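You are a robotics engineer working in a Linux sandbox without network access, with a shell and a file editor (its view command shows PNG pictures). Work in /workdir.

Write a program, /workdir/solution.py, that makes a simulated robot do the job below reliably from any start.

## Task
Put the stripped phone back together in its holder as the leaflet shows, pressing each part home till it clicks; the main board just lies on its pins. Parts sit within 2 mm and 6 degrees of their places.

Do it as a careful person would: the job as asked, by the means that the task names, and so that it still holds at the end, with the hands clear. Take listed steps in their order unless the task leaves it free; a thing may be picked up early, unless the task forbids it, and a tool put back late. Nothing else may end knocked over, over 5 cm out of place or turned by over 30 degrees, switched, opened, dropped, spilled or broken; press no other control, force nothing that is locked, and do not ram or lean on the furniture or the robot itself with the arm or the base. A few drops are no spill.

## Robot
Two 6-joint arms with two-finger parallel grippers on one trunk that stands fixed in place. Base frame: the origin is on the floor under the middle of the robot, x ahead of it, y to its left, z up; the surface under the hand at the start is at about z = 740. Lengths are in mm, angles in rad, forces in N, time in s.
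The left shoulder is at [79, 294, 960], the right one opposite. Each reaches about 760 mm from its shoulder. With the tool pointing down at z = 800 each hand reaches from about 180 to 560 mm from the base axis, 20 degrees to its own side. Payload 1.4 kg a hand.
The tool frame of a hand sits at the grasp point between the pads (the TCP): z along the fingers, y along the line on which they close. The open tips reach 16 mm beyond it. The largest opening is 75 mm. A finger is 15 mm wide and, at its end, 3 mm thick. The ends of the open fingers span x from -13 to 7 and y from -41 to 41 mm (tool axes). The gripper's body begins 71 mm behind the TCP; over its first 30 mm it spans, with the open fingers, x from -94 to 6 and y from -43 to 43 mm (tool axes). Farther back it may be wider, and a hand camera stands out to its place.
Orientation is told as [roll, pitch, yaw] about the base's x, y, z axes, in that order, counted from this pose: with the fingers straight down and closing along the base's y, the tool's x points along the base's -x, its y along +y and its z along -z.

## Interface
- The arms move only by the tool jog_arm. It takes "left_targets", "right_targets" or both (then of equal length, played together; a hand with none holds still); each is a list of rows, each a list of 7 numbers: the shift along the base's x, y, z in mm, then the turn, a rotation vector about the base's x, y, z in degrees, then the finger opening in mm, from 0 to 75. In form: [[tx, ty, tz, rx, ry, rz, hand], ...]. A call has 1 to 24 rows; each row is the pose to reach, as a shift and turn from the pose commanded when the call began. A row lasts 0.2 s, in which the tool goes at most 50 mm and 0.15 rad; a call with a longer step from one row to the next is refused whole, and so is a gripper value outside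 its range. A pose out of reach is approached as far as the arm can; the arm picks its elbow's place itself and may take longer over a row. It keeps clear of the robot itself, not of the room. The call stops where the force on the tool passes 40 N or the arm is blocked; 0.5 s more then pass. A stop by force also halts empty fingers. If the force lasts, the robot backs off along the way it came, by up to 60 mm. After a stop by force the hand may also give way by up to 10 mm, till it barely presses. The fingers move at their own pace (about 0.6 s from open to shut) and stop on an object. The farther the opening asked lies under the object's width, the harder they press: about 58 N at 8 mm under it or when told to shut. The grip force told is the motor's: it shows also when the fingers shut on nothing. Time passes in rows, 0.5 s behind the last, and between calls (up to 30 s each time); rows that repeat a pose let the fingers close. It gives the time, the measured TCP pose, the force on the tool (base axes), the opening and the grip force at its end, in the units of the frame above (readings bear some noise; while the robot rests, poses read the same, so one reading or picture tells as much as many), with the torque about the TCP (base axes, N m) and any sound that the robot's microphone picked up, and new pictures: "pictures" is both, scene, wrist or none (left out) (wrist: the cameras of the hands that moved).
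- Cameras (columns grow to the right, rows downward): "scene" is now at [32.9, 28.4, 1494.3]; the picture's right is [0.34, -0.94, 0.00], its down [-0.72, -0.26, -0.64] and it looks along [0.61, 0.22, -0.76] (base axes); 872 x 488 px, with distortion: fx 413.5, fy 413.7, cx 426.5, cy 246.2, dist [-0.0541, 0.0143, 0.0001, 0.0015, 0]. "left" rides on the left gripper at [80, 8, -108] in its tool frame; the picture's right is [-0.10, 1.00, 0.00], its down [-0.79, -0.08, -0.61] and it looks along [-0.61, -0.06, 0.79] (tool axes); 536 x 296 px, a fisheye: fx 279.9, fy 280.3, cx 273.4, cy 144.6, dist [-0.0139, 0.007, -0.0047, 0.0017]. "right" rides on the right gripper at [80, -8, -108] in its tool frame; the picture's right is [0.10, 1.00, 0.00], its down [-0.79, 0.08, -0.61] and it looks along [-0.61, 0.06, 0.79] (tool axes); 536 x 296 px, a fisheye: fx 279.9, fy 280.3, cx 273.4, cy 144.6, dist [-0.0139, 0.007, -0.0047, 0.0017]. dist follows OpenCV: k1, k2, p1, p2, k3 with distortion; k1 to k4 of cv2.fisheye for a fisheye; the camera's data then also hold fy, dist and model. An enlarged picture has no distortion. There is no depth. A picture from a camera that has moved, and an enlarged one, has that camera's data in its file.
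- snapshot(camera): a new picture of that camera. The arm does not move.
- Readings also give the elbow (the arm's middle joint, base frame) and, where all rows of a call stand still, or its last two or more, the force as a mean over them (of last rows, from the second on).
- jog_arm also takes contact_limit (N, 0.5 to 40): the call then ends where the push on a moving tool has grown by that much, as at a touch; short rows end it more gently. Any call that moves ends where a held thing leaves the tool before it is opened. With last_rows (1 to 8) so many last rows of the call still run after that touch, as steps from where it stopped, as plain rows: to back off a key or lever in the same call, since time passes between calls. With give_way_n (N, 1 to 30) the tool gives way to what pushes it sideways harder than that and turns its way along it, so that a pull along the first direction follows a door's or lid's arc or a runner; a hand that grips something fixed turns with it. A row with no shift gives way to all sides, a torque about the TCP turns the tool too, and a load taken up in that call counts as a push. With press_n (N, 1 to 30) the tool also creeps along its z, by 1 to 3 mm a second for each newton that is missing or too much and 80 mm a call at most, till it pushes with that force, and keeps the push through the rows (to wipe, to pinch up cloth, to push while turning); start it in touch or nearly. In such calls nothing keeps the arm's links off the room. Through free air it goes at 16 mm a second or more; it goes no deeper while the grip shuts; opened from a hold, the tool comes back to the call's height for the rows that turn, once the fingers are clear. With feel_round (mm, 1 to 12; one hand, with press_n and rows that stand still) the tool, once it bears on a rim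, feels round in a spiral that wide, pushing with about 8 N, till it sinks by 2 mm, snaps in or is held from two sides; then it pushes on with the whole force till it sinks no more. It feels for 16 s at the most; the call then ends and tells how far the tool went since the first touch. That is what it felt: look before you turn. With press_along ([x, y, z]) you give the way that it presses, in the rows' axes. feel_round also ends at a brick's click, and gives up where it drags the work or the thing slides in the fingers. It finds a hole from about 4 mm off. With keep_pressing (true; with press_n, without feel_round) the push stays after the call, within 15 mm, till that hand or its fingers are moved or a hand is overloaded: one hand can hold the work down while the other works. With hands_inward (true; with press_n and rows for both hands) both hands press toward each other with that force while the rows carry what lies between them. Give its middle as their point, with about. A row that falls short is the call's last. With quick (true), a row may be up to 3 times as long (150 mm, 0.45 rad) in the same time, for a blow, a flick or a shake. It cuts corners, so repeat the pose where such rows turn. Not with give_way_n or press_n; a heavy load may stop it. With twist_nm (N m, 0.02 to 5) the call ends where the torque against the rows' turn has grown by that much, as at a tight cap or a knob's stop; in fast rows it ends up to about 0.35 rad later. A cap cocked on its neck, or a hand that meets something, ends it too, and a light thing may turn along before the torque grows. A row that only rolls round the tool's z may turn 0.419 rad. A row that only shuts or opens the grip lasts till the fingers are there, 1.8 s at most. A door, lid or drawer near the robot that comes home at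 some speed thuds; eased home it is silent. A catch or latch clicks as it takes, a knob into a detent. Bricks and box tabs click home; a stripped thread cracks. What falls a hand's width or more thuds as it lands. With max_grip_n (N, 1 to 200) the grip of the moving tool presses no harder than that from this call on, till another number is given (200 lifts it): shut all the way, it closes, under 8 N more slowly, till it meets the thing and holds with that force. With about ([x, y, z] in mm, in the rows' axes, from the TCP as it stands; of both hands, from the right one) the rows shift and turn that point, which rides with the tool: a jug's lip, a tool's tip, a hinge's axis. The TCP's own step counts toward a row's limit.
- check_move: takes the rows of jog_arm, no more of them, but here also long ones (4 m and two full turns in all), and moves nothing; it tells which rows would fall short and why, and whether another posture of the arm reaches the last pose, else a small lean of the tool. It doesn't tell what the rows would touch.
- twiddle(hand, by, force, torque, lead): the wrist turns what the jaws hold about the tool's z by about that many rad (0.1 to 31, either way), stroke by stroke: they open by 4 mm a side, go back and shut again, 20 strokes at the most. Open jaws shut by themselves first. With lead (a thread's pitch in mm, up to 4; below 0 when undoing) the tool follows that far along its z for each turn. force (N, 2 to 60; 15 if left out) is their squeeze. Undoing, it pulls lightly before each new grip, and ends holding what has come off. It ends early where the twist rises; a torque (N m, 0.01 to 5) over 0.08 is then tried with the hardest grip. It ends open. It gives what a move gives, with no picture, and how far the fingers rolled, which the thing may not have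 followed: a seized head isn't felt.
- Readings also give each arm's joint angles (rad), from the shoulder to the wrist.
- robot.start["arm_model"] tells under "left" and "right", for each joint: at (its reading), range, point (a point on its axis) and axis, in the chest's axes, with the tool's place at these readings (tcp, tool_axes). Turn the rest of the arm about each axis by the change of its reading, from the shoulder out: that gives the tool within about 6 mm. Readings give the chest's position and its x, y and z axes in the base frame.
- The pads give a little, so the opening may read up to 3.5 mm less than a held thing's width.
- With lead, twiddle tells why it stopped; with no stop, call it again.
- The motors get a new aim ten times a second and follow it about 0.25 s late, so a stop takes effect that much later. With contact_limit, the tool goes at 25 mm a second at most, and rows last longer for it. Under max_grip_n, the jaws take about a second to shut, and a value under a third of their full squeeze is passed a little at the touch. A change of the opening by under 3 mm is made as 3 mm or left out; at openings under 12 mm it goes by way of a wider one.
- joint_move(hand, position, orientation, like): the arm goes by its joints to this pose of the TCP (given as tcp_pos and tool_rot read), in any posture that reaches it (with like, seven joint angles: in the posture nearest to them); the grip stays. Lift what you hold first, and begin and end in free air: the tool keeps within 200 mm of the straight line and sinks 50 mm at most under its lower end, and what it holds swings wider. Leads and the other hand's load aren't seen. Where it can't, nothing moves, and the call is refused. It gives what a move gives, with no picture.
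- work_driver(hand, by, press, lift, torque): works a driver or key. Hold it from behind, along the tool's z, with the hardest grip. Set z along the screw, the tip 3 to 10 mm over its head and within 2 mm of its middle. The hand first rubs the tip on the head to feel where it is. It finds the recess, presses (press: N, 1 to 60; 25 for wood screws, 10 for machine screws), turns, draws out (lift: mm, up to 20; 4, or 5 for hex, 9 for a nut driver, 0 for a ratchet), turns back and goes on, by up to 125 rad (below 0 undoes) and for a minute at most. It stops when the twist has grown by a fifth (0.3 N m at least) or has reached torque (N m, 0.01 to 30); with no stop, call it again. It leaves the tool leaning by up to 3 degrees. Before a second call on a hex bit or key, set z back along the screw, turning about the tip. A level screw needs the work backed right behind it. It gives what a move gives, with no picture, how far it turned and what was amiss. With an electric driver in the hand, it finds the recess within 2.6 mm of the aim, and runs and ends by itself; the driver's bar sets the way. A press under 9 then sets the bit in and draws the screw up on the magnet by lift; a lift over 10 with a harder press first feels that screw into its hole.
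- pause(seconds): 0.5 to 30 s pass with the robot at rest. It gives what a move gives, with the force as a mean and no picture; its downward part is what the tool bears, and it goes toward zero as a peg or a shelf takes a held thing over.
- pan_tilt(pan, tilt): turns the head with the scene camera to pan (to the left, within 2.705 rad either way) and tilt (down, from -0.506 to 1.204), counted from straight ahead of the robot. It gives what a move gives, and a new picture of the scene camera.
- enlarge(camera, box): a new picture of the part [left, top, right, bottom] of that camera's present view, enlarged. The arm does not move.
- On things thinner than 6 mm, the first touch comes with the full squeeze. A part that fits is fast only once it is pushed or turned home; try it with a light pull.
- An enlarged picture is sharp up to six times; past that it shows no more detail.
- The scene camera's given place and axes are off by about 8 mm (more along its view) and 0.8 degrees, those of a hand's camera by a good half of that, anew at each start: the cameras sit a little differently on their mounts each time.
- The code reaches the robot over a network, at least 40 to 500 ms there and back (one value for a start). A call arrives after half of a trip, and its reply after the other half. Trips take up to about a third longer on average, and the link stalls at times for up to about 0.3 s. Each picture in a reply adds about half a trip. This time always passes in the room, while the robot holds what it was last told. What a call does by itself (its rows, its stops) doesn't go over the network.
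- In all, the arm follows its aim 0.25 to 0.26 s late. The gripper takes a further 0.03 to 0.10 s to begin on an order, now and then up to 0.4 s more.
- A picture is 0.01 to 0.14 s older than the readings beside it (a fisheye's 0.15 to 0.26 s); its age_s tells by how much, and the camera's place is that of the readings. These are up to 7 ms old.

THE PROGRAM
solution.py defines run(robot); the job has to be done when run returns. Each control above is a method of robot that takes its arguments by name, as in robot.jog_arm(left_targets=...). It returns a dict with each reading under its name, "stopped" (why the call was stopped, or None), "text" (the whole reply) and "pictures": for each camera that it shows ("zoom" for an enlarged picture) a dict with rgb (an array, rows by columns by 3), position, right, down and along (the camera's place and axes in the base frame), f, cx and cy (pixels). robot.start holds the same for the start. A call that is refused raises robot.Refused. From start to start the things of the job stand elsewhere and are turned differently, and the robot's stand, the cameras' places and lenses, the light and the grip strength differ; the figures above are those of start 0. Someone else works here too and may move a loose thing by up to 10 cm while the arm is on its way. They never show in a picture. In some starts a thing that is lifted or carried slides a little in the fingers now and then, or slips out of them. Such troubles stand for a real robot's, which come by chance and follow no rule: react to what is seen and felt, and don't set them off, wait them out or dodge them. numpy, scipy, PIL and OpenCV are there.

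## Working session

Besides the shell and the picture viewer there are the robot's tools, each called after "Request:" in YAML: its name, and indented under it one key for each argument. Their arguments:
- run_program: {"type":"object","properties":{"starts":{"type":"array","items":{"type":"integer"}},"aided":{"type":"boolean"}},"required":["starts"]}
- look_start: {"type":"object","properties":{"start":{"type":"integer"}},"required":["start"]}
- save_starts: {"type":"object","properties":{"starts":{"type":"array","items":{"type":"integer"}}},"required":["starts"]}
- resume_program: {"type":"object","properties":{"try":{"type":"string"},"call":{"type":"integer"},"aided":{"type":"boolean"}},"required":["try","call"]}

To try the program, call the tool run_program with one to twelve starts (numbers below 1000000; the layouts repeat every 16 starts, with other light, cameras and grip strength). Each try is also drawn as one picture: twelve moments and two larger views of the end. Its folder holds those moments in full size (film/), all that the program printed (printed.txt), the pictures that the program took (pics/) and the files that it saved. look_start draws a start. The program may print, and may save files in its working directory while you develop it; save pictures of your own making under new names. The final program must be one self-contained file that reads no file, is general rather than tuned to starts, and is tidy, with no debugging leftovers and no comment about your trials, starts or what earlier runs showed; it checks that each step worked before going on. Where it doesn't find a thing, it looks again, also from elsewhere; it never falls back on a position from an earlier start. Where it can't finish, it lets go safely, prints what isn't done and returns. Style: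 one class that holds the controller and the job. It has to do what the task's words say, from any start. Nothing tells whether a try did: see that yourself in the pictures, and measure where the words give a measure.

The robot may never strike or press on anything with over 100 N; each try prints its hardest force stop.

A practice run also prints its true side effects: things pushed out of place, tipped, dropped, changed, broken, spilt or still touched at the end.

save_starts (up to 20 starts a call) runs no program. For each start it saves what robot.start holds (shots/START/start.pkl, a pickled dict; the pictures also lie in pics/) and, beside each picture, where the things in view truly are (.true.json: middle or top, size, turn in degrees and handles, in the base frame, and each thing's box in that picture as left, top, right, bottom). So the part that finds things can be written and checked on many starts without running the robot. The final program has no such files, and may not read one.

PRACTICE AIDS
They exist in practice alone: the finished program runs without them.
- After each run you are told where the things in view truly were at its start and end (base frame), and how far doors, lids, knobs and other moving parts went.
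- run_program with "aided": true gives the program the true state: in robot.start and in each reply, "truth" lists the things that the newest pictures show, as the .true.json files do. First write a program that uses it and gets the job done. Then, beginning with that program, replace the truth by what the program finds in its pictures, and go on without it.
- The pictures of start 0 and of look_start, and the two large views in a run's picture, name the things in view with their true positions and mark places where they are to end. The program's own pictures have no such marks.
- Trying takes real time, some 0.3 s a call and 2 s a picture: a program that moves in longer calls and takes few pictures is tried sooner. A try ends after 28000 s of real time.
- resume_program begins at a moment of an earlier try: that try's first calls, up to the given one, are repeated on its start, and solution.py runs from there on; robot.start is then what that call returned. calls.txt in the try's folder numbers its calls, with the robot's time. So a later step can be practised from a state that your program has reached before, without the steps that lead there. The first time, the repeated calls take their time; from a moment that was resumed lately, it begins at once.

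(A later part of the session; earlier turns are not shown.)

```bash
cd /workdir && cat p3.py p5.py x0.py dev.py jl.py lg.py ev.sh
```

```text
# -------------------------------------------------------------------------------------- kinematics

JOINTS = [0, 1, 3, 4, 5, 6]
SHOULDER = np.arange(6) == 1
STIFFNESS = np.array([80, 80, 85, 16, 8, 8]) * 1e3
FRICTION = np.array([[17, 60, 32, 21, 18, 21], [17, 47, 30, 21, 18, 21]]) * 1e-3
SCATTER = np.array([1.5, 4.0, 6.0, 2.8, 1.8, 1.6]) * 1e-3
PULSE_SHARE = np.array([0.42, 0.62, 0.58, 0.42, 0.37, 0.37])
SLIDING_SHARE = np.array([0.3, 0.5, 0.4, 0.55, 0.55, 0.5])


def forward(arm, angles):
    """The tool's pose in the base frame, and the twist of the TCP for each joint."""
    chain, axes, points = arm.chest, [], []
    for axis, point, turn in zip(arm.axes, arm.points, angles - arm.zero):
        axes.append(chain[:3, :3] @ axis)
        points.append(apply(chain, point))
        step = motion([0, 0, 0, *axis * turn])
        step[:3, 3] = point - step[:3, :3] @ point
        chain = chain @ step
    tool = chain @ arm.tool
    return tool, np.vstack([np.cross(axes, tool[:3, 3] - points).T, np.transpose(axes)])


def shift_and_turn(start, end):
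    return np.r_[end[:3, 3] - start[:3, 3], twist_of(end @ inv(start))[3:]]


def backward(arm, target, angles=(0.3, 0.8, 1.3, 0.8, 1.57, 0)):
    """The joint angles for a pose in the base frame, or None."""
    angles, weights = np.array(angles, float), np.repeat([1, 200], 3)
    for _ in range(40):
        tool, jacobian = forward(arm, angles)
        error, jacobian = weights * shift_and_turn(tool, target), jacobian * weights[:, None]
        if norm(error) < 0.01:
            return angles
        step = solve(jacobian.T @ jacobian + 20 * np.eye(6), jacobian.T @ error)
        angles = angles + step * min(1, 0.4 / np.abs(step).max())
        angles[2] = max(angles[2], 0.05)
    return None


def leeway(arm, angles):
    """How far the joints are from the ends of their working range; the elbow needs three times as much."""
    if angles is None:
        return -1.0
    return (np.minimum(angles - arm.low, arm.high - angles) / [1, 1, 3, 1, 1, 1]).min()


def tool_read(reading, name):
    turn = Rotation.from_euler("xyz", reading[name + "_tool_rot"]).as_matrix() @ np.diag([-1, 1, -1])
    return axes_at(turn.T, reading[name + "_tcp_pos"])


def run(robot):
    PhoneAssembly(robot).run()


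def run(robot):
    import sys
    out = sys.stdout; sys.stdout = open('notes.txt', 'w')
    job = Dev(robot)
    try: job.run()
    except Exception: traceback.print_exc(file=sys.stdout)
    finally:
        job.save(); sys.stdout.close(); sys.stdout = out
        print(*open('notes.txt').read().splitlines()[-2:], sep='\n')


import pickle, time, base64, traceback
CHECKPOINT = ''
np.set_printoptions(precision=2, suppress=True, linewidth=200)
NAMES = {'main board': 'main board', 'shield': 'processor shield', 'camera': 'camera unit', 'earpiece': 'earpiece unit', 'charging port': 'charging port unit',
         'loudspeaker': 'loudspeaker unit', 'motor': 'vibration motor', 'battery': 'slim battery', 'back cover': 'back cover'}


class Counting:
    def __init__(s, robot):
        s.r = robot; s.start = robot.start; s.Refused = robot.Refused; s.calls = 0; s.zooms = 0; s.truth = {}; s.log = []; s.real = []
    def __getattr__(s, k):
        def call(**kw):
            t = time.time(); r = getattr(s.r, k)(**kw); s.real.append(time.time() - t); s.calls += 1; s.zooms += k == 'enlarge'
            for t in r.get('truth') or []: s.truth[t['name']] = t
            s.log.append((k, kw, {a: b for a, b in r.items() if a != 'pictures'}))
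            return r
        return call


def fmt(w):
    if isinstance(w, tuple): return '(' + ' '.join(map(fmt, w)) + ')'
    if isinstance(w, np.ndarray) and w.shape == (6,): return '[' + ' '.join(f'{v:.1f}' for v in w * [1, 1, 1, 57.3, 57.3, 57.3]) + ']'
    if isinstance(w, (float, np.floating)): return f'{w:.2f}'
    return str(w)


class Dev(PhoneAssembly):
    def __init__(s, robot):
        s.fits = []; s.t0 = time.time(); s.moves = []; s.cks = {}; s.extra = []
        if CHECKPOINT:
            s.__dict__.update(pickle.loads(base64.b64decode(CHECKPOINT))); s.robot = Counting(robot); s.robot.calls = s.call0
            if s.__dict__.get('plan') and s.plan.arm.load and np.allclose(s.plan.arm.load.goal, PARTS[s.plan.arm.load.name].seat): s.plan.arm.load.goal = PARTS[s.plan.arm.load.name].seat
        else: super().__init__(Counting(robot))
    def keep(s):
        d = {k: v for k, v in s.__dict__.items() if k not in ('robot', 'fits', 't0', 'moves', 'cks', 'extra')}
        d['reading'] = {k: v for k, v in s.reading.items() if k != 'pictures'}; d['call0'] = s.robot.calls
        s.cks[s.robot.calls] = pickle.dumps(d)
    def true(s, name):
        t = s.robot.truth.get(NAMES[name]); return ('true', t['centre'], t['yaw'], t.get('tilt'), t['foot_top_z']) if t else ''
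    def note(s, *w):
        print(f'[{s.robot.calls} {s.reading["time"]:.0f}s]', *map(fmt, w))
    def next_step(s, name):
        s.keep(); s.note('-- step', name); super().next_step(name)
    def match(s, view, name, others, guess, *priors):
        r = super().match(view, name, others, guess, *priors); prior = r.prior
        keys = {id(s.phone): 'holder', id(FINGER): 'finger', id(PALM): 'palm', **{id(p.model): n for n, p in PARTS.items()}}
        s.fits.append(dict(n=s.robot.zooms - 1, call=s.robot.calls, name=name, done=tuple(s.done), others=[(keys[id(m)], p) for m, p in others], guess=guess, prior=prior, place=r.place, share=r.share))
        s.note(f'    fit#{len(s.fits) - 1}', (name or 'H') + ('' if prior is priors[0] else ' WIDE'), r.share, r.count, twist_of(inv(guess) @ r.place), 'sd', np.sqrt(np.diag(r.spread))[:3])
        return r
    def nudge(s, arm, step):
        before = s.joints(arm); fr = arm.friction.copy()
        super().nudge(arm, step)
        s.moves.append((arm.name, step, s.joints(arm) - before, fr, s.robot.calls))
    def take(s, reading):
        super().take(reading)
        if reading.get('heard'): s.note('HEARD', reading['heard'])
        if reading.get('stopped'): s.note('STOPPED', reading['stopped'], [s.width(a) for a in s.arms])
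    def line_up(s, arm, held, goal, weights, tolerance, above=0.0):
        c = s.robot.calls
        try: super().line_up(arm, held, goal, weights, tolerance, above)
        finally: s.note('  lined', s.robot.calls - c, s.offset(arm, held, goal))
    def make_plan(s, name):
        t = time.process_time(); p = super().make_plan(name)
        s.note('PLAN', name, p.arm.name, round(np.degrees(p.turn)), round(np.degrees(p.lean)), p.total, 'from', twist_of(p.start), 'to', twist_of(p.goal), 'cpu', time.process_time() - t); return p
    def close_on(s, arm, name):
        try: super().close_on(arm, name)
        finally: s.note('  gripped', [(r[arm.name + '_opening'], r[arm.name + '_gripper_force']) for _, _, r in s.robot.log[-2:]], s.offset(arm, inv(s.plan.tool) @ s.plan.frame, s.places[name] @ s.plan.frame))
    def touch_down(s, arm, held, goal, shake=True):
        super().touch_down(arm, held, goal, shake); s.note('  down', s.offset(arm, held, goal), s.reading[arm.name + '_contact_force'])
    def look_over(s, arm, name):
        v = super().look_over(arm, name)
        if arm.load: s.note('  seen', s.offset(arm, arm.load.place, PARTS[name].seat), s.true(name))
        return v
    def inspect(s, arm, name):
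        super().inspect(arm, name); s.note('  INSPECTED', twist_of(inv(PARTS[name].seat) @ s.places[name]), s.astray(name, s.places[name]), s.true(name))
    def play(s, arm, path, opening=None, **o):
        super().play(arm, path, opening, **o)
        f = s.reading.get(arm.name + '_mean force')
        if f and f[2] > 12: s.note('  force', f, ((arm.command - arm.angles) * 1e3).round().astype(int).tolist())
    def calibrate(s, arm):
        super().calibrate(arm); s.note('CALIBRATED', s.state[:4], (s.state[arm.offsets] * 1e3).round().astype(int).tolist(), s.state[arm.slack])
    def find(s, name):
        super().find(name); s.note('FOUND', name, twist_of(s.places[name]), s.true(name))
    def save(s):
        s.keep()
        pickle.dump(dict(fits=s.fits, moves=s.moves, log=s.robot.log, state=s.state, extra=s.extra, cks=s.cks, real=s.robot.real), open('log.pkl', 'wb'))
        print('calls', s.robot.calls, 'zooms', s.robot.zooms, 'sim', s.reading['time'], 'real', round(time.time() - s.t0), 'cpu', round(time.process_time()))
# jl.py run a b hand: joint readings and the commanded joints per call
import pickle,sys,numpy as np, solution as S
np.set_printoptions(precision=3,suppress=True,linewidth=220)
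D=pickle.load(open('runs/'+sys.argv[1]+'/log.pkl','rb')); a,b=int(sys.argv[2]),int(sys.argv[3]); h=sys.argv[4]
c0=min(D['cks']); M={m[4]:m for m in D['moves']}
for i in range(a,b+1):
    k,kw,r=D['log'][i-1-c0]
    if k!='jog_arm': continue
    t=kw.get(h+'_targets'); q=np.array(r[h+'_joint angles'])
    print(i,len(t) if t else None,'Q' if kw.get('quick') else ' ',q,r[h+'_contact_force'],*((M[i][1]*1e3).round().astype(int),(M[i][2]*1e3).round().astype(int)) if i in M else '')
    if i in M and 'fr' in sys.argv: print((M[i][3]*1e3).round().astype(int).tolist())
import pickle,sys,numpy as np
np.set_printoptions(precision=1,suppress=True,linewidth=220)
D=pickle.load(open('runs/'+sys.argv[1]+'/log.pkl','rb')); a,b=int(sys.argv[2]),int(sys.argv[3]); h=sys.argv[4]
c0=min(D['cks'])
for i in range(a,b+1):
    k,kw,r=D['log'][i-1-c0]
    if k!='jog_arm': print(i,k,kw); continue
    t=kw.get(h+'_targets')
    print(i,round(r['time'],1),'rows',len(t) if t else None,np.array(t[-1]) if t else '',{x:y for x,y in kw.items() if 'targets' not in x},'pos',np.array(r[h+'_tcp_pos']),'rot',np.degrees(r[h+'_tool_rot']),'F',r[h+'_contact_force'],'open',r[h+'_opening'],r[h+'_gripper_force'],r.get('heard') or '',r.get('stopped') or '', 'real %.1f'%D['real'][i-1-c0])
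#!/bin/sh
# ev.sh run from to : events between calls, without holder fits
awk -v a=$2 -v b=$3 '{ if (match($0,/^\[[0-9]+/)) n=substr($0,2,RLENGTH-1)+0; if (n>=a && n<=b) print }' runs/$1/notes.txt | grep -v -- "-- step" | sed 's/ sd \[.*//; s/cpu .*//; s/ [0-9]*s\] */] /'
```

```bash
cd /workdir && sed -n 292,332p p4.py; python3 lg.py 026_start50 255 300 right | cut -c1-330
```

```text
    def travel(self, arm, goal, opening=None):
        """Go to these angles over everything on the mat, with the other arm out of the way."""
        for other in self.arms:
            if other is not arm and goal is not PARKED:
                self.park(other)
        way = [arm.command, *self.steps(arm, arm.command, goal)]
        if self.bench:
            way = [self.raised(arm, angles, SAFE) for angles in way]
        self.move(arm, *way, goal, opening=opening)

    def park(self, arm):
        if norm(arm.command - PARKED) > 0.01:
            self.travel(arm, PARKED)

    def lift(self, arm, height):
        """Raise the shoulder till the hand and its load are really that high."""
        for more in (10, 18, 26):
            if self.lowest(arm, arm.angles) < height:
                self.move(arm, self.raised(arm, arm.angles, height + more))

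    def strained(self, arm):
        return np.abs((arm.command - arm.angles) / FRICTION.mean(0)).max() > 0.15

    def relax(self, arm):
        """Take the strain off the joints, so that their play rests in its middle."""
        if self.strained(arm):
            self.play(arm, [arm.angles])

    def nudge(self, arm, step):
        """Turn joints by small steps with a pulse that just overcomes their friction, and learn how great that is."""
        rest, before, way = arm.angles, self.joints(arm), np.sign(step)
        kind = (way > 0).astype(int), np.arange(6)
        self.play(arm, [rest + way * arm.friction[kind] + step / PULSE_SHARE, rest], quick=True)
        gone = (self.joints(arm) - before) * way
        short = np.where(gone < 0.0015, np.abs(step) + 0.001, np.abs(step) - gone) * np.abs(way)
        arm.friction[kind] = np.clip(arm.friction[kind] + 0.8 * np.clip(short, -0.007, 0.007),
                                     0.5 * FRICTION[kind], 2 * FRICTION[kind])

    def line_up(self, arm, held, goal, weights, tolerance, above=0.0):
        """Nudge a pose in the hand to a goal, or so far above it that lowering the shoulder takes it there.
255 338.3 rows 2 [ 1.9  2.5  9.   0.6 -0.  -1.1  0. ] {'quick': True} pos [584.9  -9.3 802. ] rot [  0.8 -31.7  -0.1] F [-6.2, -3.4, -0.6] open 17.1 18.1   real 1.7
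256 339.4 rows 2 [ -1.   -2.9 -11.9  -1.1   1.2   0.5   0. ] {'quick': True} pos [585.6  -6.  810.9] rot [  1.6 -31.7  -0.2] F [-10.1, -7.5, 0.3] open 17.1 18.8   real 2.7
257 340.3 rows 2 [ 0.7  3.3  8.9  0.7 -0.   0.4  0. ] {'quick': True} pos [580.6 -10.6 802.1] rot [ -0.1 -30.4   0.4] F [-3.8, -2.0, -1.4] open 17.1 18.7   real 1.7
258 341.1 rows 1 [-5.  -4.6 -8.8 -1.5  1.3 -0.3  0. ] {} pos [582.  -10.1 803.9] rot [  0.1 -30.7   0.3] F [-2.2, -1.9, 0.4] open 17.1 18.5   real 1.1
259 341.9 rows 1 [ 1.4  0.5  1.8  0.2 -0.3  0.   0. ] {} pos [586.9  -7.5 812.5] rot [  0.8 -31.7  -0.1] F [-9.0, -4.8, 0.2] open 17.1 19.1   real 1.4
260 343.1 rows 2 [ 4.9  2.6  8.6  0.6 -1.  -0.   0. ] {'quick': True} pos [589.5  -5.5 815.9] rot [  1.3 -31.7  -0.3] F [3.5, 2.1, 1.2] open 17.1 18.5   real 2.0
261 344.5 rows 4 [-5.5 -2.3 -4.6 -0.5  2.2 -0.6  0. ] {} pos [582.8  -8.4 813. ] rot [  0.4 -29.8  -0.3] F [2.7, 1.0, -0.3] open 17.1 18.7   real 2.6
262 345.3 rows 1 [ 1.4  1.4  5.1  0.1 -0.3  0.2  0. ] {} pos [589.   -4.2 825.6] rot [  1.6 -31.5  -0.9] F [-4.7, -3.8, 1.2] open 17.1 18.8   real 1.1
263 346.6 rows 4 [-0.7 -0.7 -0.8 -0.7  0.4  0.8  0. ] {} pos [583.3  -7.5 815.3] rot [  0.1 -29.8   0.4] F [-4.1, -1.7, 0.7] open 17.1 18.6   real 2.6
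264 347.4 rows 1 [ 1.2  1.6  3.1  0.4 -0.4 -0.2  0. ] {} pos [590.5  -2.4 831.4] rot [  1.7 -32.1  -0.4] F [-2.5, -2.5, 2.0] open 17.1 18.9   real 1.2
265 348.8 rows 4 [-4.3 -3.4 -6.9 -1.2  1.1 -0.2  0. ] {} pos [575.9 -11.4 798. ] rot [ -1.6 -27.6   1.2] F [4.3, 1.8, 0.1] open 17.1 18.8   real 2.2
266 349.8 rows 2 [ -3.1  -0.5 -10.4  -0.4   1.    0.1   0. ] {'quick': True} pos [580.2 -10.2 805. ] rot [ -1.3 -29.1   0.8] F [-5.6, -3.8, 1.3] open 17.1 19.2   real 1.8
267 350.6 rows 1 [ 4.3  1.2  7.   0.3 -1.5 -0.3  0. ] {} pos [589.   -5.  820.8] rot [  0.3 -31.5   0. ] F [-2.7, -2.0, 2.2] open 17.1 18.8   real 1.3
268 351.6 rows 2 [-1.8 -1.3 -4.2 -0.5  0.7  0.   0. ] {'quick': True} pos [575.3 -12.8 796.9] rot [ -2.2 -27.6   0.7] F [0.7, -0.2, -0.9] open 17.1 18.6   real 2.2
269 352.9 rows 2 [-13.4  -7.6 -21.1  -2.    3.6  -0.5   0. ] {'quick': True} pos [575.8 -12.6 795.7] rot [ -2.4 -27.8   0.9] F [0.5, -0.6, 3.5] open 17.1 18.8   real 2.3
270 354.3 rows 2 [ 5.7  3.4  7.4  0.7 -1.6  0.1  0. ] {'quick': True} pos [577.7 -10.9 797.1] rot [ -2.2 -28.5   0.8] F [1.3, 0.1, 2.6] open 17.1 19.3  stopped in row 2 (right hand): the force on the tool passed its limit at 40 N (the readings are from after the stop); the commanded pose is now the measured one real 2.6
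271 356.9 rows 10 [ 3.6  2.3 15.4  3.1 -5.5  0.6  0. ] {} pos [574.2 -13.  797.1] rot [  0.3 -31.9  -0.3] F [-6.0, -2.8, -0.8] open 17.1 18.6   real 4.0
272 357.6 rows 1 [ -7.   -4.4 -15.4  -0.9   2.1  -0.4   0. ] {} pos [574.5 -12.3 797.6] rot [  0.4 -32.   -0.4] F [0.6, 0.3, 0.0] open 17.1 19.2   real 1.9
273 enlarge {'camera': 'right', 'box': [215, 39, 356, 180]}
274 359.5 rows 4 [ 3.5  2.7 14.2  0.8 -1.2 -0.1  0. ] {} pos [573.6 -12.5 798. ] rot [  0.3 -31.8  -0.3] F [4.9, 2.6, -1.0] open 17.1 18.7   real 2.2
275 360.8 rows 4 [ 0.8  0.9  8.4  0.3 -0.5  0.1  0. ] {} pos [576.4 -11.1 813.3] rot [  1.2 -33.   -0.8] F [5.3, 2.2, -0.6] open 17.1 19.3   real 1.7
276 361.7 rows 1 [-2.1 -1.6 -6.5 -0.4  0.6 -0.   0. ] {} pos [576.4 -11.1 812.4] rot [  1.1 -32.9  -0.8] F [-2.0, -2.1, 0.0] open 17.1 18.7   real 1.2
277 enlarge {'camera': 'right', 'box': [236, 74, 328, 166]}
278 365.6 rows 13 [ 17.2 -94.4 -31.2   0.2  -2.5  40.5   0. ] {} pos [ 587.9 -105.7  780.1] rot [ -0.1 -34.5  40.6] F [-0.5, -0.6, 0.7] open 17.1 18.7   real 6.0
279 366.6 rows 2 [-5.7 -0.2 -2.  -0.9  0.3  0.2  0. ] {'quick': True} pos [ 590.9 -107.3  777.7] rot [ -0.4 -35.1  40.5] F [1.3, 0.1, -0.3] open 17.1 18.8   real 1.2
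280 367.4 rows 1 [ 3.  -1.6 -2.4  0.2 -0.6 -0.3  0. ] {} pos [ 588.8 -108.3  776.7] rot [ -0.5 -34.4  40.4] F [-0.7, -0.2, 0.0] open 17.1 19.0   real 1.1
281 368.8 rows 4 [-0.1  0.9 -3.7  0.5  0.5 -1.6  0. ] {} pos [ 591.5 -107.2  777.7] rot [ -0.2 -35.2  39.3] F [1.9, 0.1, 1.0] open 17.1 19.1   real 2.3
282 369.5 rows 1 [ 0.7 -0.8  3.7 -0.3 -0.5  0.5  0. ] {} pos [ 591.7 -107.7  777.6] rot [ -0.4 -35.1  39.4] F [0.2, -0.2, 1.5] open 17.1 18.8   real 1.5
283 371.7 rows 8 [-11.9  -4.4 -34.5  -1.3   3.5   0.    0. ] {} pos [ 585.7 -109.7  760.7] rot [  0.2 -33.3  39. ] F [-0.7, -0.2, 5.2] open 17.1 19.1   real 3.6
284 372.5 rows 1 [ 6.1  1.9 17.5  0.4 -1.7 -0.   0. ] {} pos [ 586.  -109.9  761.2] rot [  0.1 -33.4  39. ] F [1.4, 0.2, 1.4] open 17.1 18.7   real 1.6
285 373.9 rows 3 [ 0.   0.   0.   0.   0.   0.  21.3] {} pos [ 585.3 -109.   761.6] rot [  0.1 -33.3  39. ] F [2.9, 0.8, 1.7] open 21.2 0.1   real 2.4
286 375.2 rows 4 [ 6.   2.8 20.2  0.6 -2.  -0.1 21.3] {} pos [ 589.4 -107.4  774.6] rot [ -0.7 -34.5  39.4] F [3.5, 1.1, 0.3] open 21.2 0.0   real 2.5
287 384.9 rows 9 [ 2.3 -1.2 11.3  3.8 -3.5  0.4 24. ] {} pos [ 587.7 -109.1  787.3] rot [ -0.3 -39.3  39.7] F [-7.0, -1.4, 0.3] open 24.1 0.1   real 9.4
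288 385.7 rows 1 [-6.3 -1.  -4.9 -0.8  0.6  0.1 24. ] {} pos [ 587.2 -108.1  787.5] rot [ -0.5 -39.2  39.9] F [1.9, -0.2, 0.1] open 24.1 0.1   real 1.9
289 enlarge {'camera': 'right', 'box': [189, 0, 389, 200]}
290 387.8 rows 4 [ 1.6  1.6 -5.   0.6  0.2 -1.9 24. ] {} pos [ 591.3 -107.7  787.6] rot [ -0.6 -40.   38.5] F [-0.1, -0.9, 1.1] open 24.1 0.0   real 2.6
291 388.6 rows 1 [ 2.  -0.2  5.3 -0.4 -0.9  0.5 24. ] {} pos [ 591.5 -108.1  787.7] rot [ -0.8 -40.   38.5] F [1.4, -0.6, 0.4] open 24.1 0.1   real 0.8
292 389.3 rows 1 [ 0.2 -0.4  0.1 -0.1 -0.1 -0.1 24. ] {} pos [ 591.5 -108.2  787.6] rot [ -0.8 -40.   38.6] F [1.8, -0.1, 0.2] open 24.1 0.0   real 0.7
293 390.7 rows 4 [ -3.9  -0.1 -10.2   0.6   1.6  -1.2  24. ] {} pos [ 588.7 -108.6  779.9] rot [  0.2 -39.2  37. ] F [-2.5, -1.2, 0.8] open 24.1 0.0   real 3.5
294 391.7 rows 2 [ 1.1 -0.4  2.4 -0.5 -0.5  0.3 24. ] {'quick': True} pos [ 586.6 -109.3  770.7] rot [  0.9 -38.5  35.9] F [5.6, 1.0, -0.9] open 24.1 0.1   real 1.1
295 392.4 rows 1 [-2.1 -0.7 -9.2  0.1  0.9 -0.7 24. ] {} pos [ 586.1 -110.2  769.6] rot [  0.7 -38.4  36.1] F [1.0, -0.6, 0.4] open 24.1 0.1   real 1.0
296 393.4 rows 2 [-0.5 -0.9 -1.1 -0.2 -0.   0.1 24. ] {'quick': True} pos [ 585.8 -109.3  769.5] rot [  1.1 -38.4  35.6] F [-2.4, -0.7, 0.8] open 24.1 0.0   real 1.0
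297 394.2 rows 1 [-0.3  0.9 -0.1  0.3  0.1 -0.3 24. ] {} pos [ 586.  -110.   769.5] rot [  0.8 -38.3  35.6] F [-0.1, -1.0, 0.2] open 24.1 0.1   real 0.7
298 394.9 rows 1 [ 0.2 -0.7 -0.  -0.2 -0.  -0.2 24. ] {} pos [ 586.3 -110.6  769.3] rot [  0.6 -38.2  35.6] F [1.2, -0.3, 1.3] open 24.1 0.0   real 0.8
299 395.9 rows 2 [ 0.3 -0.6 -0.2 -0.2  0.  -0.1 24. ] {'quick': True} pos [ 587.  -109.2  769.9] rot [  1.  -38.6  35.6] F [-2.5, -1.5, 1.7] open 24.1 0.0   real 0.9
300 396.7 rows 1 [ 0.7  1.4  0.6  0.5 -0.1  0.2 24. ] {} pos [ 587.2 -109.5  769.8] rot [  0.7 -38.5  35.6] F [-2.9, -1.0, 1.2] open 24.1 0.0   real 0.8
```

```bash
cd /workdir && ./ev.sh 026_start50 170 275 | grep -v "fit#" | cut -c1-260; python3 lg.py 026_start50 215 256 right | cut -c1-300
```

```text
[173] lined 4 [0.6 1.6 6.0 2.3 1.4 2.1]
[174] down [2.8 7.2 -1.5 3.6 0.9 2.2] [-1.0, 2.0, 3.7]
[175] STOPPED stopped in row 5 (left hand): the arm was blocked (hand on something outside); the commanded pose is now the measured one [12.2, 11.6]
With the camera: the left arm was stopped.
[187] lined 11 [0.1 -0.3 4.6 1.4 -0.7 3.6]
[188] down [0.7 1.1 1.2 1.7 -0.4 3.2] [-3.9, 2.9, 6.6]
[189] force [-9.8, 6.49, 20.25] [-1, 134, 68, 69, -69, 14]
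[190] force [-6.47, 3.32, 25.11] [0, 161, 86, 94, -92, 19]
[191] STOPPED stopped in row 4 (left hand): the arm was blocked (hand on something outside); the commanded pose is now the measured one [12.2, 11.6]
With the camera: the left arm was stopped.
[196] lined 4 [0.5 0.3 2.5 1.1 -0.0 3.1]
[197] down [0.2 1.7 1.1 1.5 0.4 2.9] [-4.0, 3.5, 6.1]
[198] force [-9.87, 6.05, 21.61] [-1, 139, 54, 79, -75, 17]
[199] STOPPED stopped in row 5 (left hand): the arm was blocked (hand on something outside); the commanded pose is now the measured one [12.2, 11.6]
With the camera: the left arm was stopped.
[199] PLAN camera right 0 34 0.84 from [-15.1 50.7 1.5 -1.0 0.2 0.4] to [-15.0 51.0 0.0 0.0 0.0 0.0] 
[215] lined 9 [1.4 5.7 18.0 -2.4 -2.0 -1.5]
[234] lined 19 [-1.9 4.4 10.5 -2.5 -1.3 -0.7]
[245] lined 11 [-0.9 1.5 1.2 -2.5 -3.4 -1.5]
[247] gripped [(17.4, 9.0), (17.1, 18.6)] [-0.9 1.4 1.2 -2.6 -3.4 -1.5]
[250] seen [0.5 2.9 9.3 3.3 3.6 0.3] (true [584.0, -11.0, 790.0] -89.00 6 [785.0, 795.0])
[270] STOPPED stopped in row 2 (right hand): the force on the tool passed its limit at 40 N (the readings are from after the stop); the commanded pose is now the measured one [12.2, 17.1]
[270] lined 20 [0.6 -1.7 -0.7 -1.3 0.7 -0.4]
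With the camera: the right arm was stopped.
215 292.8 rows 1 [ 0.4 -0.2  0.3  0.  -0.  -0.1 26. ] {} pos [583.8 -11.1 815.5] rot [ -1.3 -30.6  22.3] F [-5.3, -3.3, -0.5] open 25.5 0.1   real 0.9
216 294.1 rows 4 [ -4.   -0.1 -11.2   0.1   0.9   0.5  26. ] {} pos [582.  -10.4 811.4] rot [ -1.1 -30.4  22.3] F [4.2, 2.7, 1.0] open 25.5 0.0   real 1.4
217 295.1 rows 2 [ 2.3  0.8  7.2 -0.  -0.6 -0.4 26. ] {'quick': True} pos [584.3  -9.6 810.7] rot [ -1.  -31.   22.5] F [-9.6, -6.2, -0.6] open 25.5 0.0   real 1.0
218 296.0 rows 2 [ 2.3  0.8 -0.7  0.3 -0.6  0.3 26. ] {'quick': True} pos [585.8  -8.8 814.1] rot [ -0.7 -31.3  22.4] F [-10.4, -5.4, -0.2] open 25.5 0.1   real 1.0
219 297.4 rows 4 [-4.5 -1.6 -6.4 -0.1  1.2  0.4 26. ] {} pos [584.4 -10.2 810.9] rot [ -0.8 -30.8  22.4] F [-10.9, -5.8, -0.2] open 25.5 0.2   real 1.3
220 298.4 rows 2 [ 4.6  1.   6.6  0.2 -1.  -0.4 26. ] {'quick': True} pos [585.6  -7.3 814.1] rot [ -0.1 -31.3  22.6] F [-10.4, -4.9, -1.0] open 25.5 0.0   real 1.3
221 299.8 rows 4 [-4.6 -1.  -6.6 -0.3  1.   1.1 26. ] {} pos [581.8  -9.8 808.5] rot [ -0.2 -30.3  22.7] F [-5.4, -3.3, 0.0] open 25.5 0.1   real 1.4
222 300.9 rows 2 [ 2.   1.4  4.2  0.6 -0.4 -0.5 26. ] {'quick': True} pos [585.6  -7.2 815.7] rot [ -0.3 -31.3  23.1] F [-7.8, -3.0, 1.1] open 25.5 0.0   real 1.0
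223 302.3 rows 4 [-2.1 -1.5 -4.2 -0.6  0.4  0.1 26. ] {} pos [582.9  -8.4 811.6] rot [ -0.4 -30.7  23.2] F [-6.9, -4.2, -0.8] open 25.5 0.0   real 1.3
224 303.5 rows 2 [ 3.2  2.9  7.3  0.6 -0.8  0.3 26. ] {'quick': True} pos [591.1  -5.1 823.9] rot [ -0.5 -32.7  22.7] F [-2.9, -0.9, 0.5] open 25.5 0.1   real 1.2
225 304.9 rows 4 [-3.5 -3.1 -7.  -0.6  0.9 -0.9 26. ] {} pos [584.7  -8.  814.1] rot [ -0.8 -31.1  22.9] F [-6.9, -5.2, -1.3] open 25.5 0.1   real 1.1
226 306.2 rows 4 [ 0.4  0.4 -0.4 -0.3 -0.3  0.6 26. ] {} pos [585.1  -8.8 814. ] rot [ -0.9 -31.1  22.9] F [-5.3, -3.5, 1.8] open 25.5 0.1   real 2.4
227 307.6 rows 4 [ 0.1 -0.1  0.   0.4  0.1 -0.9 26. ] {} pos [579.1 -12.8 804.6] rot [ -0.9 -29.5  22.6] F [-9.1, -5.0, -0.4] open 25.5 0.1   real 1.5
228 308.5 rows 1 [-0.7 -1.6  0.4 -0.3  0.2  0.3 26. ] {} pos [580.  -12.4 805.6] rot [ -0.9 -29.7  22.5] F [-6.4, -3.6, 0.1] open 25.5 0.0   real 0.8
229 309.3 rows 1 [ 0.9  0.4  1.   0.1 -0.2 -0.1 26. ] {} pos [584.4  -9.9 813.5] rot [ -0.7 -30.8  22.5] F [-10.8, -5.7, -0.1] open 25.5 0.0   real 0.8
230 310.7 rows 4 [-0.2  1.2 -1.4  0.4  0.1  0.3 26. ] {} pos [582.8 -10.6 809.8] rot [ -0.7 -30.4  22.5] F [-8.1, -3.6, -0.3] open 25.5 0.0   real 1.4
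231 311.5 rows 1 [ 3.   0.6  5.6  0.1 -0.7 -0.2 26. ] {} pos [583.8  -9.8 812.4] rot [ -0.7 -30.7  22.5] F [-4.8, -3.7, -0.1] open 25.5 0.0   real 0.9
232 312.5 rows 2 [ 1.   0.8  2.6  0.1 -0.3 -0.  26. ] {'quick': True} pos [583.2  -9.5 808.1] rot [ -0.5 -30.7  22.5] F [-4.4, -2.5, -1.5] open 25.5 0.0   real 1.3
233 313.3 rows 1 [-0.6  0.3 -4.3  0.1  0.1  0.1 26. ] {} pos [581.8  -9.1 808. ] rot [ -0.5 -30.5  22.6] F [-3.5, -2.4, -0.5] open 25.5 0.0   real 0.8
234 314.1 rows 1 [-1.4  0.4 -0.1 -0.1  0.2  0.1 26. ] {} pos [581.5  -8.7 808.1] rot [ -0.5 -30.5  22.6] F [4.3, 1.7, 0.8] open 25.5 0.1   real 0.7
235 315.4 rows 4 [ -3.6  -2.9 -10.3  -0.8   0.5  -0.   26. ] {} pos [580.   -9.9 803.5] rot [ -0.7 -30.1  22.7] F [4.0, 2.3, -0.1] open 25.5 0.1   real 1.4
236 316.4 rows 2 [ 1.8  2.1  5.8  0.5 -0.2 -0.  26. ] {'quick': True} pos [583.3  -9.  806.3] rot [ -1.  -30.9  22.8] F [-8.1, -4.4, -0.6] open 25.5 0.0   real 1.1
237 317.5 rows 2 [ 3.3  0.9  2.8  0.  -0.9 -0.1 26. ] {'quick': True} pos [584.9  -8.4 808.8] rot [ -1.  -31.3  22.8] F [-7.1, -3.9, 0.2] open 25.5 0.0   real 1.1
238 318.9 rows 4 [-5.1 -3.  -8.5 -0.5  1.1 -0.2 26. ] {} pos [583.1 -10.2 806. ] rot [ -1.1 -30.7  22.7] F [-7.4, -4.5, 0.0] open 25.5 0.1   real 1.1
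239 319.8 rows 2 [ 4.9  1.8  8.2  0.4 -1.   0.1 26. ] {'quick': True} pos [587.4  -7.2 812.4] rot [ -0.7 -31.9  22.6] F [-9.4, -5.3, -0.6] open 25.5 0.0   real 1.0
240 321.2 rows 4 [-4.9 -1.9 -8.1 -0.2  1.1 -0.3 26. ] {} pos [580.5 -11.3 803.4] rot [ -0.9 -30.   22.5] F [-0.2, 0.5, -0.1] open 25.5 0.0   real 1.3
241 322.2 rows 2 [ 2.3  0.8  5.5  0.1 -0.4  0.2 26. ] {'quick': True} pos [582.6 -10.  804.7] rot [ -0.7 -30.6  22.6] F [-7.1, -4.5, 0.1] open 25.5 0.1   real 1.9
242 323.1 rows 2 [ 2.1  1.3  1.3  0.4 -0.5  0.2 26. ] {'quick': True} pos [582.6 -10.3 801.8] rot [ -0.4 -30.7  22. ] F [-7.1, -5.3, -1.0] open 25.5 0.1   real 1.2
243 324.1 rows 2 [ 0.  -0.3 -2.9  0.3 -0.  -0.4 26. ] {'quick': True} pos [577.6 -11.1 795.7] rot [ -0.5 -29.7  22.5] F [-7.1, -4.2, -1.2] open 25.5 0.1   real 1.5
244 325.5 rows 4 [-3.5 -0.8 -5.1 -2.5 -0.6  0.4 26. ] {} pos [579.1 -10.4 798.4] rot [ -3.  -30.4  23.3] F [-4.1, -2.3, 0.0] open 25.5 0.1   real 1.3
245 326.3 rows 1 [ 0.   0.7  1.7  0.4  0.  -0.4 26. ] {} pos [579.1 -10.3 798.6] rot [ -2.9 -30.4  23.2] F [2.0, 1.4, -0.1] open 25.5 0.1   real 0.9
246 328.4 rows 5 [ 0.  0.  0.  0. -0.  0.  0.] {'max_grip_n': 7} pos [579.  -10.3 798.6] rot [ -3.  -30.4  23.2] F [2.4, 1.7, 0.8] open 17.4 9.0   real 3.4
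247 329.6 rows 3 [ 0.  0.  0.  0. -0.  0.  0.] {'max_grip_n': 22} pos [579.  -10.3 798.6] rot [ -3.  -30.4  23.2] F [3.2, -0.4, 1.1] open 17.1 18.6   real 2.4
248 332.2 rows 10 [  2.3   2.3  14.8   4.4  -2.7 -21.2   0. ] {} pos [580.9 -11.5 804.8] rot [  0.9 -33.4  -0.2] F [3.3, 1.2, -0.9] open 17.1 18.9   real 3.9
249 332.9 rows 1 [-0.5 -3.4 -8.4 -0.5  0.6 -0.2  0. ] {} pos [581.  -11.8 804.5] rot [  0.9 -33.4  -0.2] F [1.8, 1.4, 0.0] open 17.1 18.9   real 1.4
250 enlarge {'camera': 'right', 'box': [215, 20, 360, 164]}
251 334.4 rows 2 [ 0.1 -0.3 -0.3 -0.   0.  -0.   0. ] {'quick': True} pos [580.5 -10.9 804.1] rot [  1.1 -33.    0.4] F [-7.4, -4.2, -1.1] open 17.1 18.9   real 2.0
252 335.2 rows 1 [-0.5  0.9 -0.4  0.1  0.4  0.7  0. ] {} pos [583.5  -9.3 809.2] rot [  1.6 -33.6  -0.1] F [-7.0, -5.1, -1.1] open 17.1 18.8   real 1.1
253 336.3 rows 2 [ 3.   1.6  5.1  0.4 -0.6 -0.2  0. ] {'quick': True} pos [584.   -8.9 804.9] rot [  1.3 -32.9   0.2] F [-6.3, -4.4, -0.8] open 17.1 18.6   real 2.1
254 337.3 rows 2 [ 0.5  0.4 -4.3 -0.2  0.7  0.1  0. ] {'quick': True} pos [585.9  -6.4 813.9] rot [  2.1 -32.9  -1.3] F [-11.3, -6.4, 0.6] open 17.1 19.0   real 1.2
255 338.3 rows 2 [ 1.9  2.5  9.   0.6 -0.  -1.1  0. ] {'quick': True} pos [584.9  -9.3 802. ] rot [  0.8 -31.7  -0.1] F [-6.2, -3.4, -0.6] open 17.1 18.1   real 1.7
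256 339.4 rows 2 [ -1.   -2.9 -11.9  -1.1   1.2   0.5   0. ] {'quick': True} pos [585.6  -6.  810.9] rot [  1.6 -31.7  -0.2] F [-10.1, -7.5, 0.3] open 17.1 18.8   real 2.7
```

```bash
cd /workdir && python3 jl.py 026_start50 199 236 right | cut -c1-200; echo; python3 jl.py 026_start50 1 60 right | cut -c1-200 | head -50
```

```text
199 None   [-0.293  0.052  0.     1.798  1.244  1.574 -0.288] [0.1, -0.3, 0.1]
200 None   [-0.293  0.052  0.     1.798  1.244  1.574 -0.288] [0.0, 0.2, -0.5]
201 None   [-0.293  0.052  0.     1.798  1.244  1.574 -0.288] [-1.1, 0.5, 0.4]
202 24   [0.552 1.168 0.    0.744 0.726 1.831 0.468] [-11.5, -8.1, -1.0]
203 2   [0.55  1.168 0.    0.731 0.724 1.838 0.475] [-0.8, -1.1, -0.5]
204 1   [0.55  1.168 0.    0.731 0.726 1.838 0.475] [-4.0, -3.5, -0.1]
207 5   [0.546 1.169 0.    0.717 0.726 1.768 0.272] [-3.7, -2.5, 0.0]
208 4   [0.543 1.173 0.    0.684 0.737 1.723 0.183] [-9.1, -6.6, 0.3]
209 4   [0.531 1.171 0.    0.705 0.735 1.689 0.154] [-3.2, -2.5, 0.0]
210 1   [0.531 1.175 0.    0.667 0.745 1.691 0.155] [-9.4, -6.0, 0.2]
211 4   [0.531 1.171 0.    0.707 0.742 1.669 0.141] [-6.1, -3.8, 0.7]
212 2 Q [0.524 1.175 0.    0.686 0.731 1.658 0.131] [-12.0, -7.3, 0.1] [-10   0  24 -23 -20 -20] [ -7   4 -21 -11 -11 -10]
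213 4   [0.522 1.171 0.    0.71  0.731 1.66  0.113] [-5.8, -3.4, -0.1]
214 1   [0.52  1.171 0.    0.71  0.731 1.662 0.113] [-5.2, -3.4, 0.3]
215 1   [0.52  1.171 0.    0.709 0.731 1.662 0.113] [-5.3, -3.3, -0.5]
216 4   [0.522 1.169 0.    0.73  0.717 1.656 0.113] [4.2, 2.7, 1.0]
217 2 Q [0.522 1.171 0.    0.731 0.703 1.655 0.11 ] [-9.6, -6.2, -0.6] [  0   0  27 -20  -5  -6] [  0   2   1 -14  -1  -3]
218 2 Q [0.52  1.173 0.    0.717 0.71  1.651 0.11 ] [-10.4, -5.4, -0.2] [ 0  0 19  0 -6  0] [ -2   2 -14   7  -4   0]
219 4   [0.518 1.173 0.    0.726 0.71  1.649 0.11 ] [-10.9, -5.8, -0.2]
220 2 Q [0.518 1.173 0.    0.716 0.71  1.637 0.106] [-10.4, -4.9, -1.0] [ 0  0 21 -4 -9 -2] [  0   0 -10   0 -12  -4]
221 4   [0.518 1.171 0.    0.735 0.709 1.635 0.105] [-5.4, -3.3, 0.0]
222 2 Q [0.52  1.173 0.    0.71  0.714 1.635 0.099] [-7.8, -3.0, 1.1] [ 0  0 15 -6  0 -6] [  2   2 -25   5   0  -6]
223 4   [0.52  1.173 0.    0.723 0.716 1.635 0.099] [-6.9, -4.2, -0.8]
224 2 Q [0.52  1.175 0.    0.686 0.716 1.648 0.105] [-2.9, -0.9, 0.5] [  0   0  25 -10   6   3] [  0   2 -37   0  13   6]
225 4   [0.522 1.175 0.    0.714 0.716 1.648 0.105] [-6.9, -5.2, -1.3]
226 4   [0.52  1.173 0.    0.714 0.716 1.648 0.105] [-5.3, -3.5, 1.8]
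227 4   [0.518 1.173 0.    0.744 0.716 1.649 0.11 ] [-9.1, -5.0, -0.4]
228 1   [0.518 1.173 0.    0.74  0.716 1.649 0.11 ] [-6.4, -3.6, 0.1]
229 1   [0.518 1.175 0.    0.712 0.723 1.648 0.11 ] [-10.8, -5.7, -0.1]
230 4   [0.518 1.175 0.    0.726 0.717 1.646 0.108] [-8.1, -3.6, -0.3]
231 1   [0.52  1.175 0.    0.717 0.719 1.648 0.11 ] [-4.8, -3.7, -0.1]
232 2 Q [0.518 1.173 0.    0.738 0.7   1.644 0.11 ] [-4.4, -2.5, -1.5] [  0   0  28 -12  -5   0] [ -2  -2  21 -19  -4   0]
233 1   [0.52  1.171 0.    0.738 0.703 1.644 0.11 ] [-3.5, -2.4, -0.5]
234 1   [0.522 1.171 0.    0.742 0.702 1.644 0.11 ] [4.3, 1.7, 0.8]
235 4   [0.522 1.169 0.    0.757 0.693 1.646 0.11 ] [4.0, 2.3, -0.1]
236 2 Q [0.522 1.173 0.    0.747 0.688 1.653 0.106] [-8.1, -4.4, -0.6] [  0   0  21 -13   5  -3] [  0   4 -10  -5   7  -4]

1 None   [-0.49   0.108  0.     1.59   1.452  1.58  -0.478] [0.4, -1.0, -0.2]
2 5   [-0.298  0.038  0.     1.796  1.258  1.574 -0.302] [0.5, 0.3, 2.1]
7 None   [-0.298  0.04   0.     1.798  1.258  1.574 -0.302] [-0.9, 0.6, 0.0]
8 None   [-0.298  0.04   0.     1.798  1.258  1.574 -0.302] [-1.1, 0.6, 0.6]
10 None   [-0.298  0.04   0.     1.798  1.258  1.574 -0.302] [-1.2, 0.7, 1.1]
11 None   [-0.298  0.04   0.     1.798  1.258  1.574 -0.302] [0.0, 0.7, -0.5]
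13 None   [-0.298  0.04   0.     1.799  1.257  1.573 -0.302] [-1.1, 0.4, 1.4]
14 None   [-0.298  0.04   0.     1.799  1.257  1.573 -0.302] [-0.5, 0.2, 0.0]
16 None   [-0.298  0.04   0.     1.799  1.257  1.573 -0.302] [-2.0, 0.2, 0.2]
17 None   [-0.298  0.04   0.     1.799  1.257  1.573 -0.302] [-0.7, -0.1, 0.4]
19 None   [-0.298  0.04   0.     1.799  1.257  1.573 -0.302] [-1.1, -0.7, 0.3]
20 None   [-0.298  0.04   0.     1.799  1.257  1.573 -0.302] [-0.3, 0.0, 0.6]
21 14   [0.037 0.922 0.    1.169 1.279 1.239 0.988] [-3.9, 0.4, -0.2]
22 1   [0.037 0.922 0.    1.169 1.279 1.239 0.986] [-1.9, 0.2, 0.5]
24 8   [0.314 1.059 0.    0.888 1.237 1.082 1.485] [-3.7, 0.7, -0.5]
25 1   [0.316 1.059 0.    0.888 1.237 1.082 1.485] [-1.1, 0.3, 0.3]
27 23   [0.553 1.011 0.    0.909 0.981 1.585 0.154] [3.7, 2.0, 0.0]
28 1   [0.552 1.012 0.    0.909 0.981 1.583 0.155] [1.0, -0.2, -0.8]
30 9   [0.559 0.962 0.    1.124 0.625 1.826 0.489] [-0.5, -0.9, -1.6]
31 1   [0.559 0.963 0.    1.122 0.627 1.826 0.489] [-1.9, -2.1, -0.8]
33 10   [0.3   1.012 0.    1.115 0.476 1.576 0.042] [0.0, 0.1, 0.6]
34 1   [0.298 1.012 0.    1.115 0.476 1.578 0.042] [-0.1, 0.8, 0.1]
36 4   [0.298 1.012 0.    1.114 0.476 1.578 0.079] [-2.5, -1.8, 0.7]
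37 1   [0.298 1.012 0.    1.114 0.476 1.578 0.077] [-3.6, -1.8, 0.3]
38 1   [0.298 1.012 0.    1.114 0.476 1.578 0.077] [-1.8, -0.5, -0.9]
39 4   [0.298 1.025 0.    1.115 0.476 1.578 0.079] [1.7, -0.3, 1.1]
40 2 Q [0.304 1.047 0.    1.114 0.476 1.59  0.08 ] [2.6, 1.3, -1.8] [ 6 20  0  0 12  3] [ 6 22 -1  0 12  1]
41 1   [0.304 1.049 0.    1.114 0.476 1.59  0.08 ] [0.0, 0.4, -0.5]
42 5   [0.305 1.049 0.    1.114 0.476 1.59  0.08 ] [-0.7, -0.3, -0.4]
43 3   [0.305 1.049 0.    1.115 0.476 1.59  0.08 ] [0.3, 0.9, -0.7]
44 9   [0.504 1.129 0.    0.794 0.74  1.785 0.436] [-5.1, -2.1, -0.8]
45 1   [0.506 1.127 0.    0.796 0.738 1.785 0.436] [4.3, 2.1, 0.7]
47 2 Q [0.494 1.127 0.    0.81  0.738 1.784 0.449] [5.8, 3.3, -0.5] [-14  12   0   0   0  10] [-12   0  14   0  -1  13]
48 2 Q [0.496 1.126 0.    0.85  0.703 1.785 0.424] [6.6, 3.0, -0.5] [  0   8   0 -14   0 -20] [  2  -1  40 -35   1 -25]
49 2 Q [0.497 1.115 0.    0.85  0.689 1.792 0.436] [-2.3, -1.8, -1.1] [  0  -7   0 -12   7   6] [  1 -11   0 -14   7  12]
50 2 Q [0.499 1.121 0.    0.853 0.689 1.796 0.429] [2.5, 2.3, 0.8] [ 0  3  0  0  7 -7] [ 2  6  3  0  4 -7]
51 2 Q [0.501 1.121 0.    0.853 0.691 1.805 0.449] [-1.0, -0.1, 0.6] [ 0 -4  0  0 10 18] [ 2  0  0  2  9 20]
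52 2 Q [0.501 1.121 0.    0.855 0.689 1.812 0.449] [6.3, 3.8, 0.9] [ 0 -3  0  0  8  2] [ 0  0  2 -2  7  0]
53 1   [0.501 1.122 0.    0.855 0.691 1.813 0.449] [-7.0, -4.4, -0.4]
55 2 Q [0.501 1.122 0.    0.852 0.691 1.805 0.445] [-6.3, -3.5, 0.0] [ 0  0  0 -6 -9 -6] [ 0  0 -3  0 -8 -4]
56 2 Q [0.503 1.122 0.    0.85  0.691 1.803 0.438] [-7.0, -4.2, 0.7] [ 0  0  0 -5  0 -8] [ 2  0 -2  0 -2 -7]
57 1   [0.501 1.122 0.    0.85  0.691 1.803 0.438] [-5.4, -2.6, -1.6]
58 12   [0.503 1.143 0.    0.834 0.7   1.812 0.436] [-11.9, -6.1, 5.9]
59 1   [0.501 1.143 0.    0.829 0.705 1.812 0.436] [1.5, 0.9, 2.2]
```

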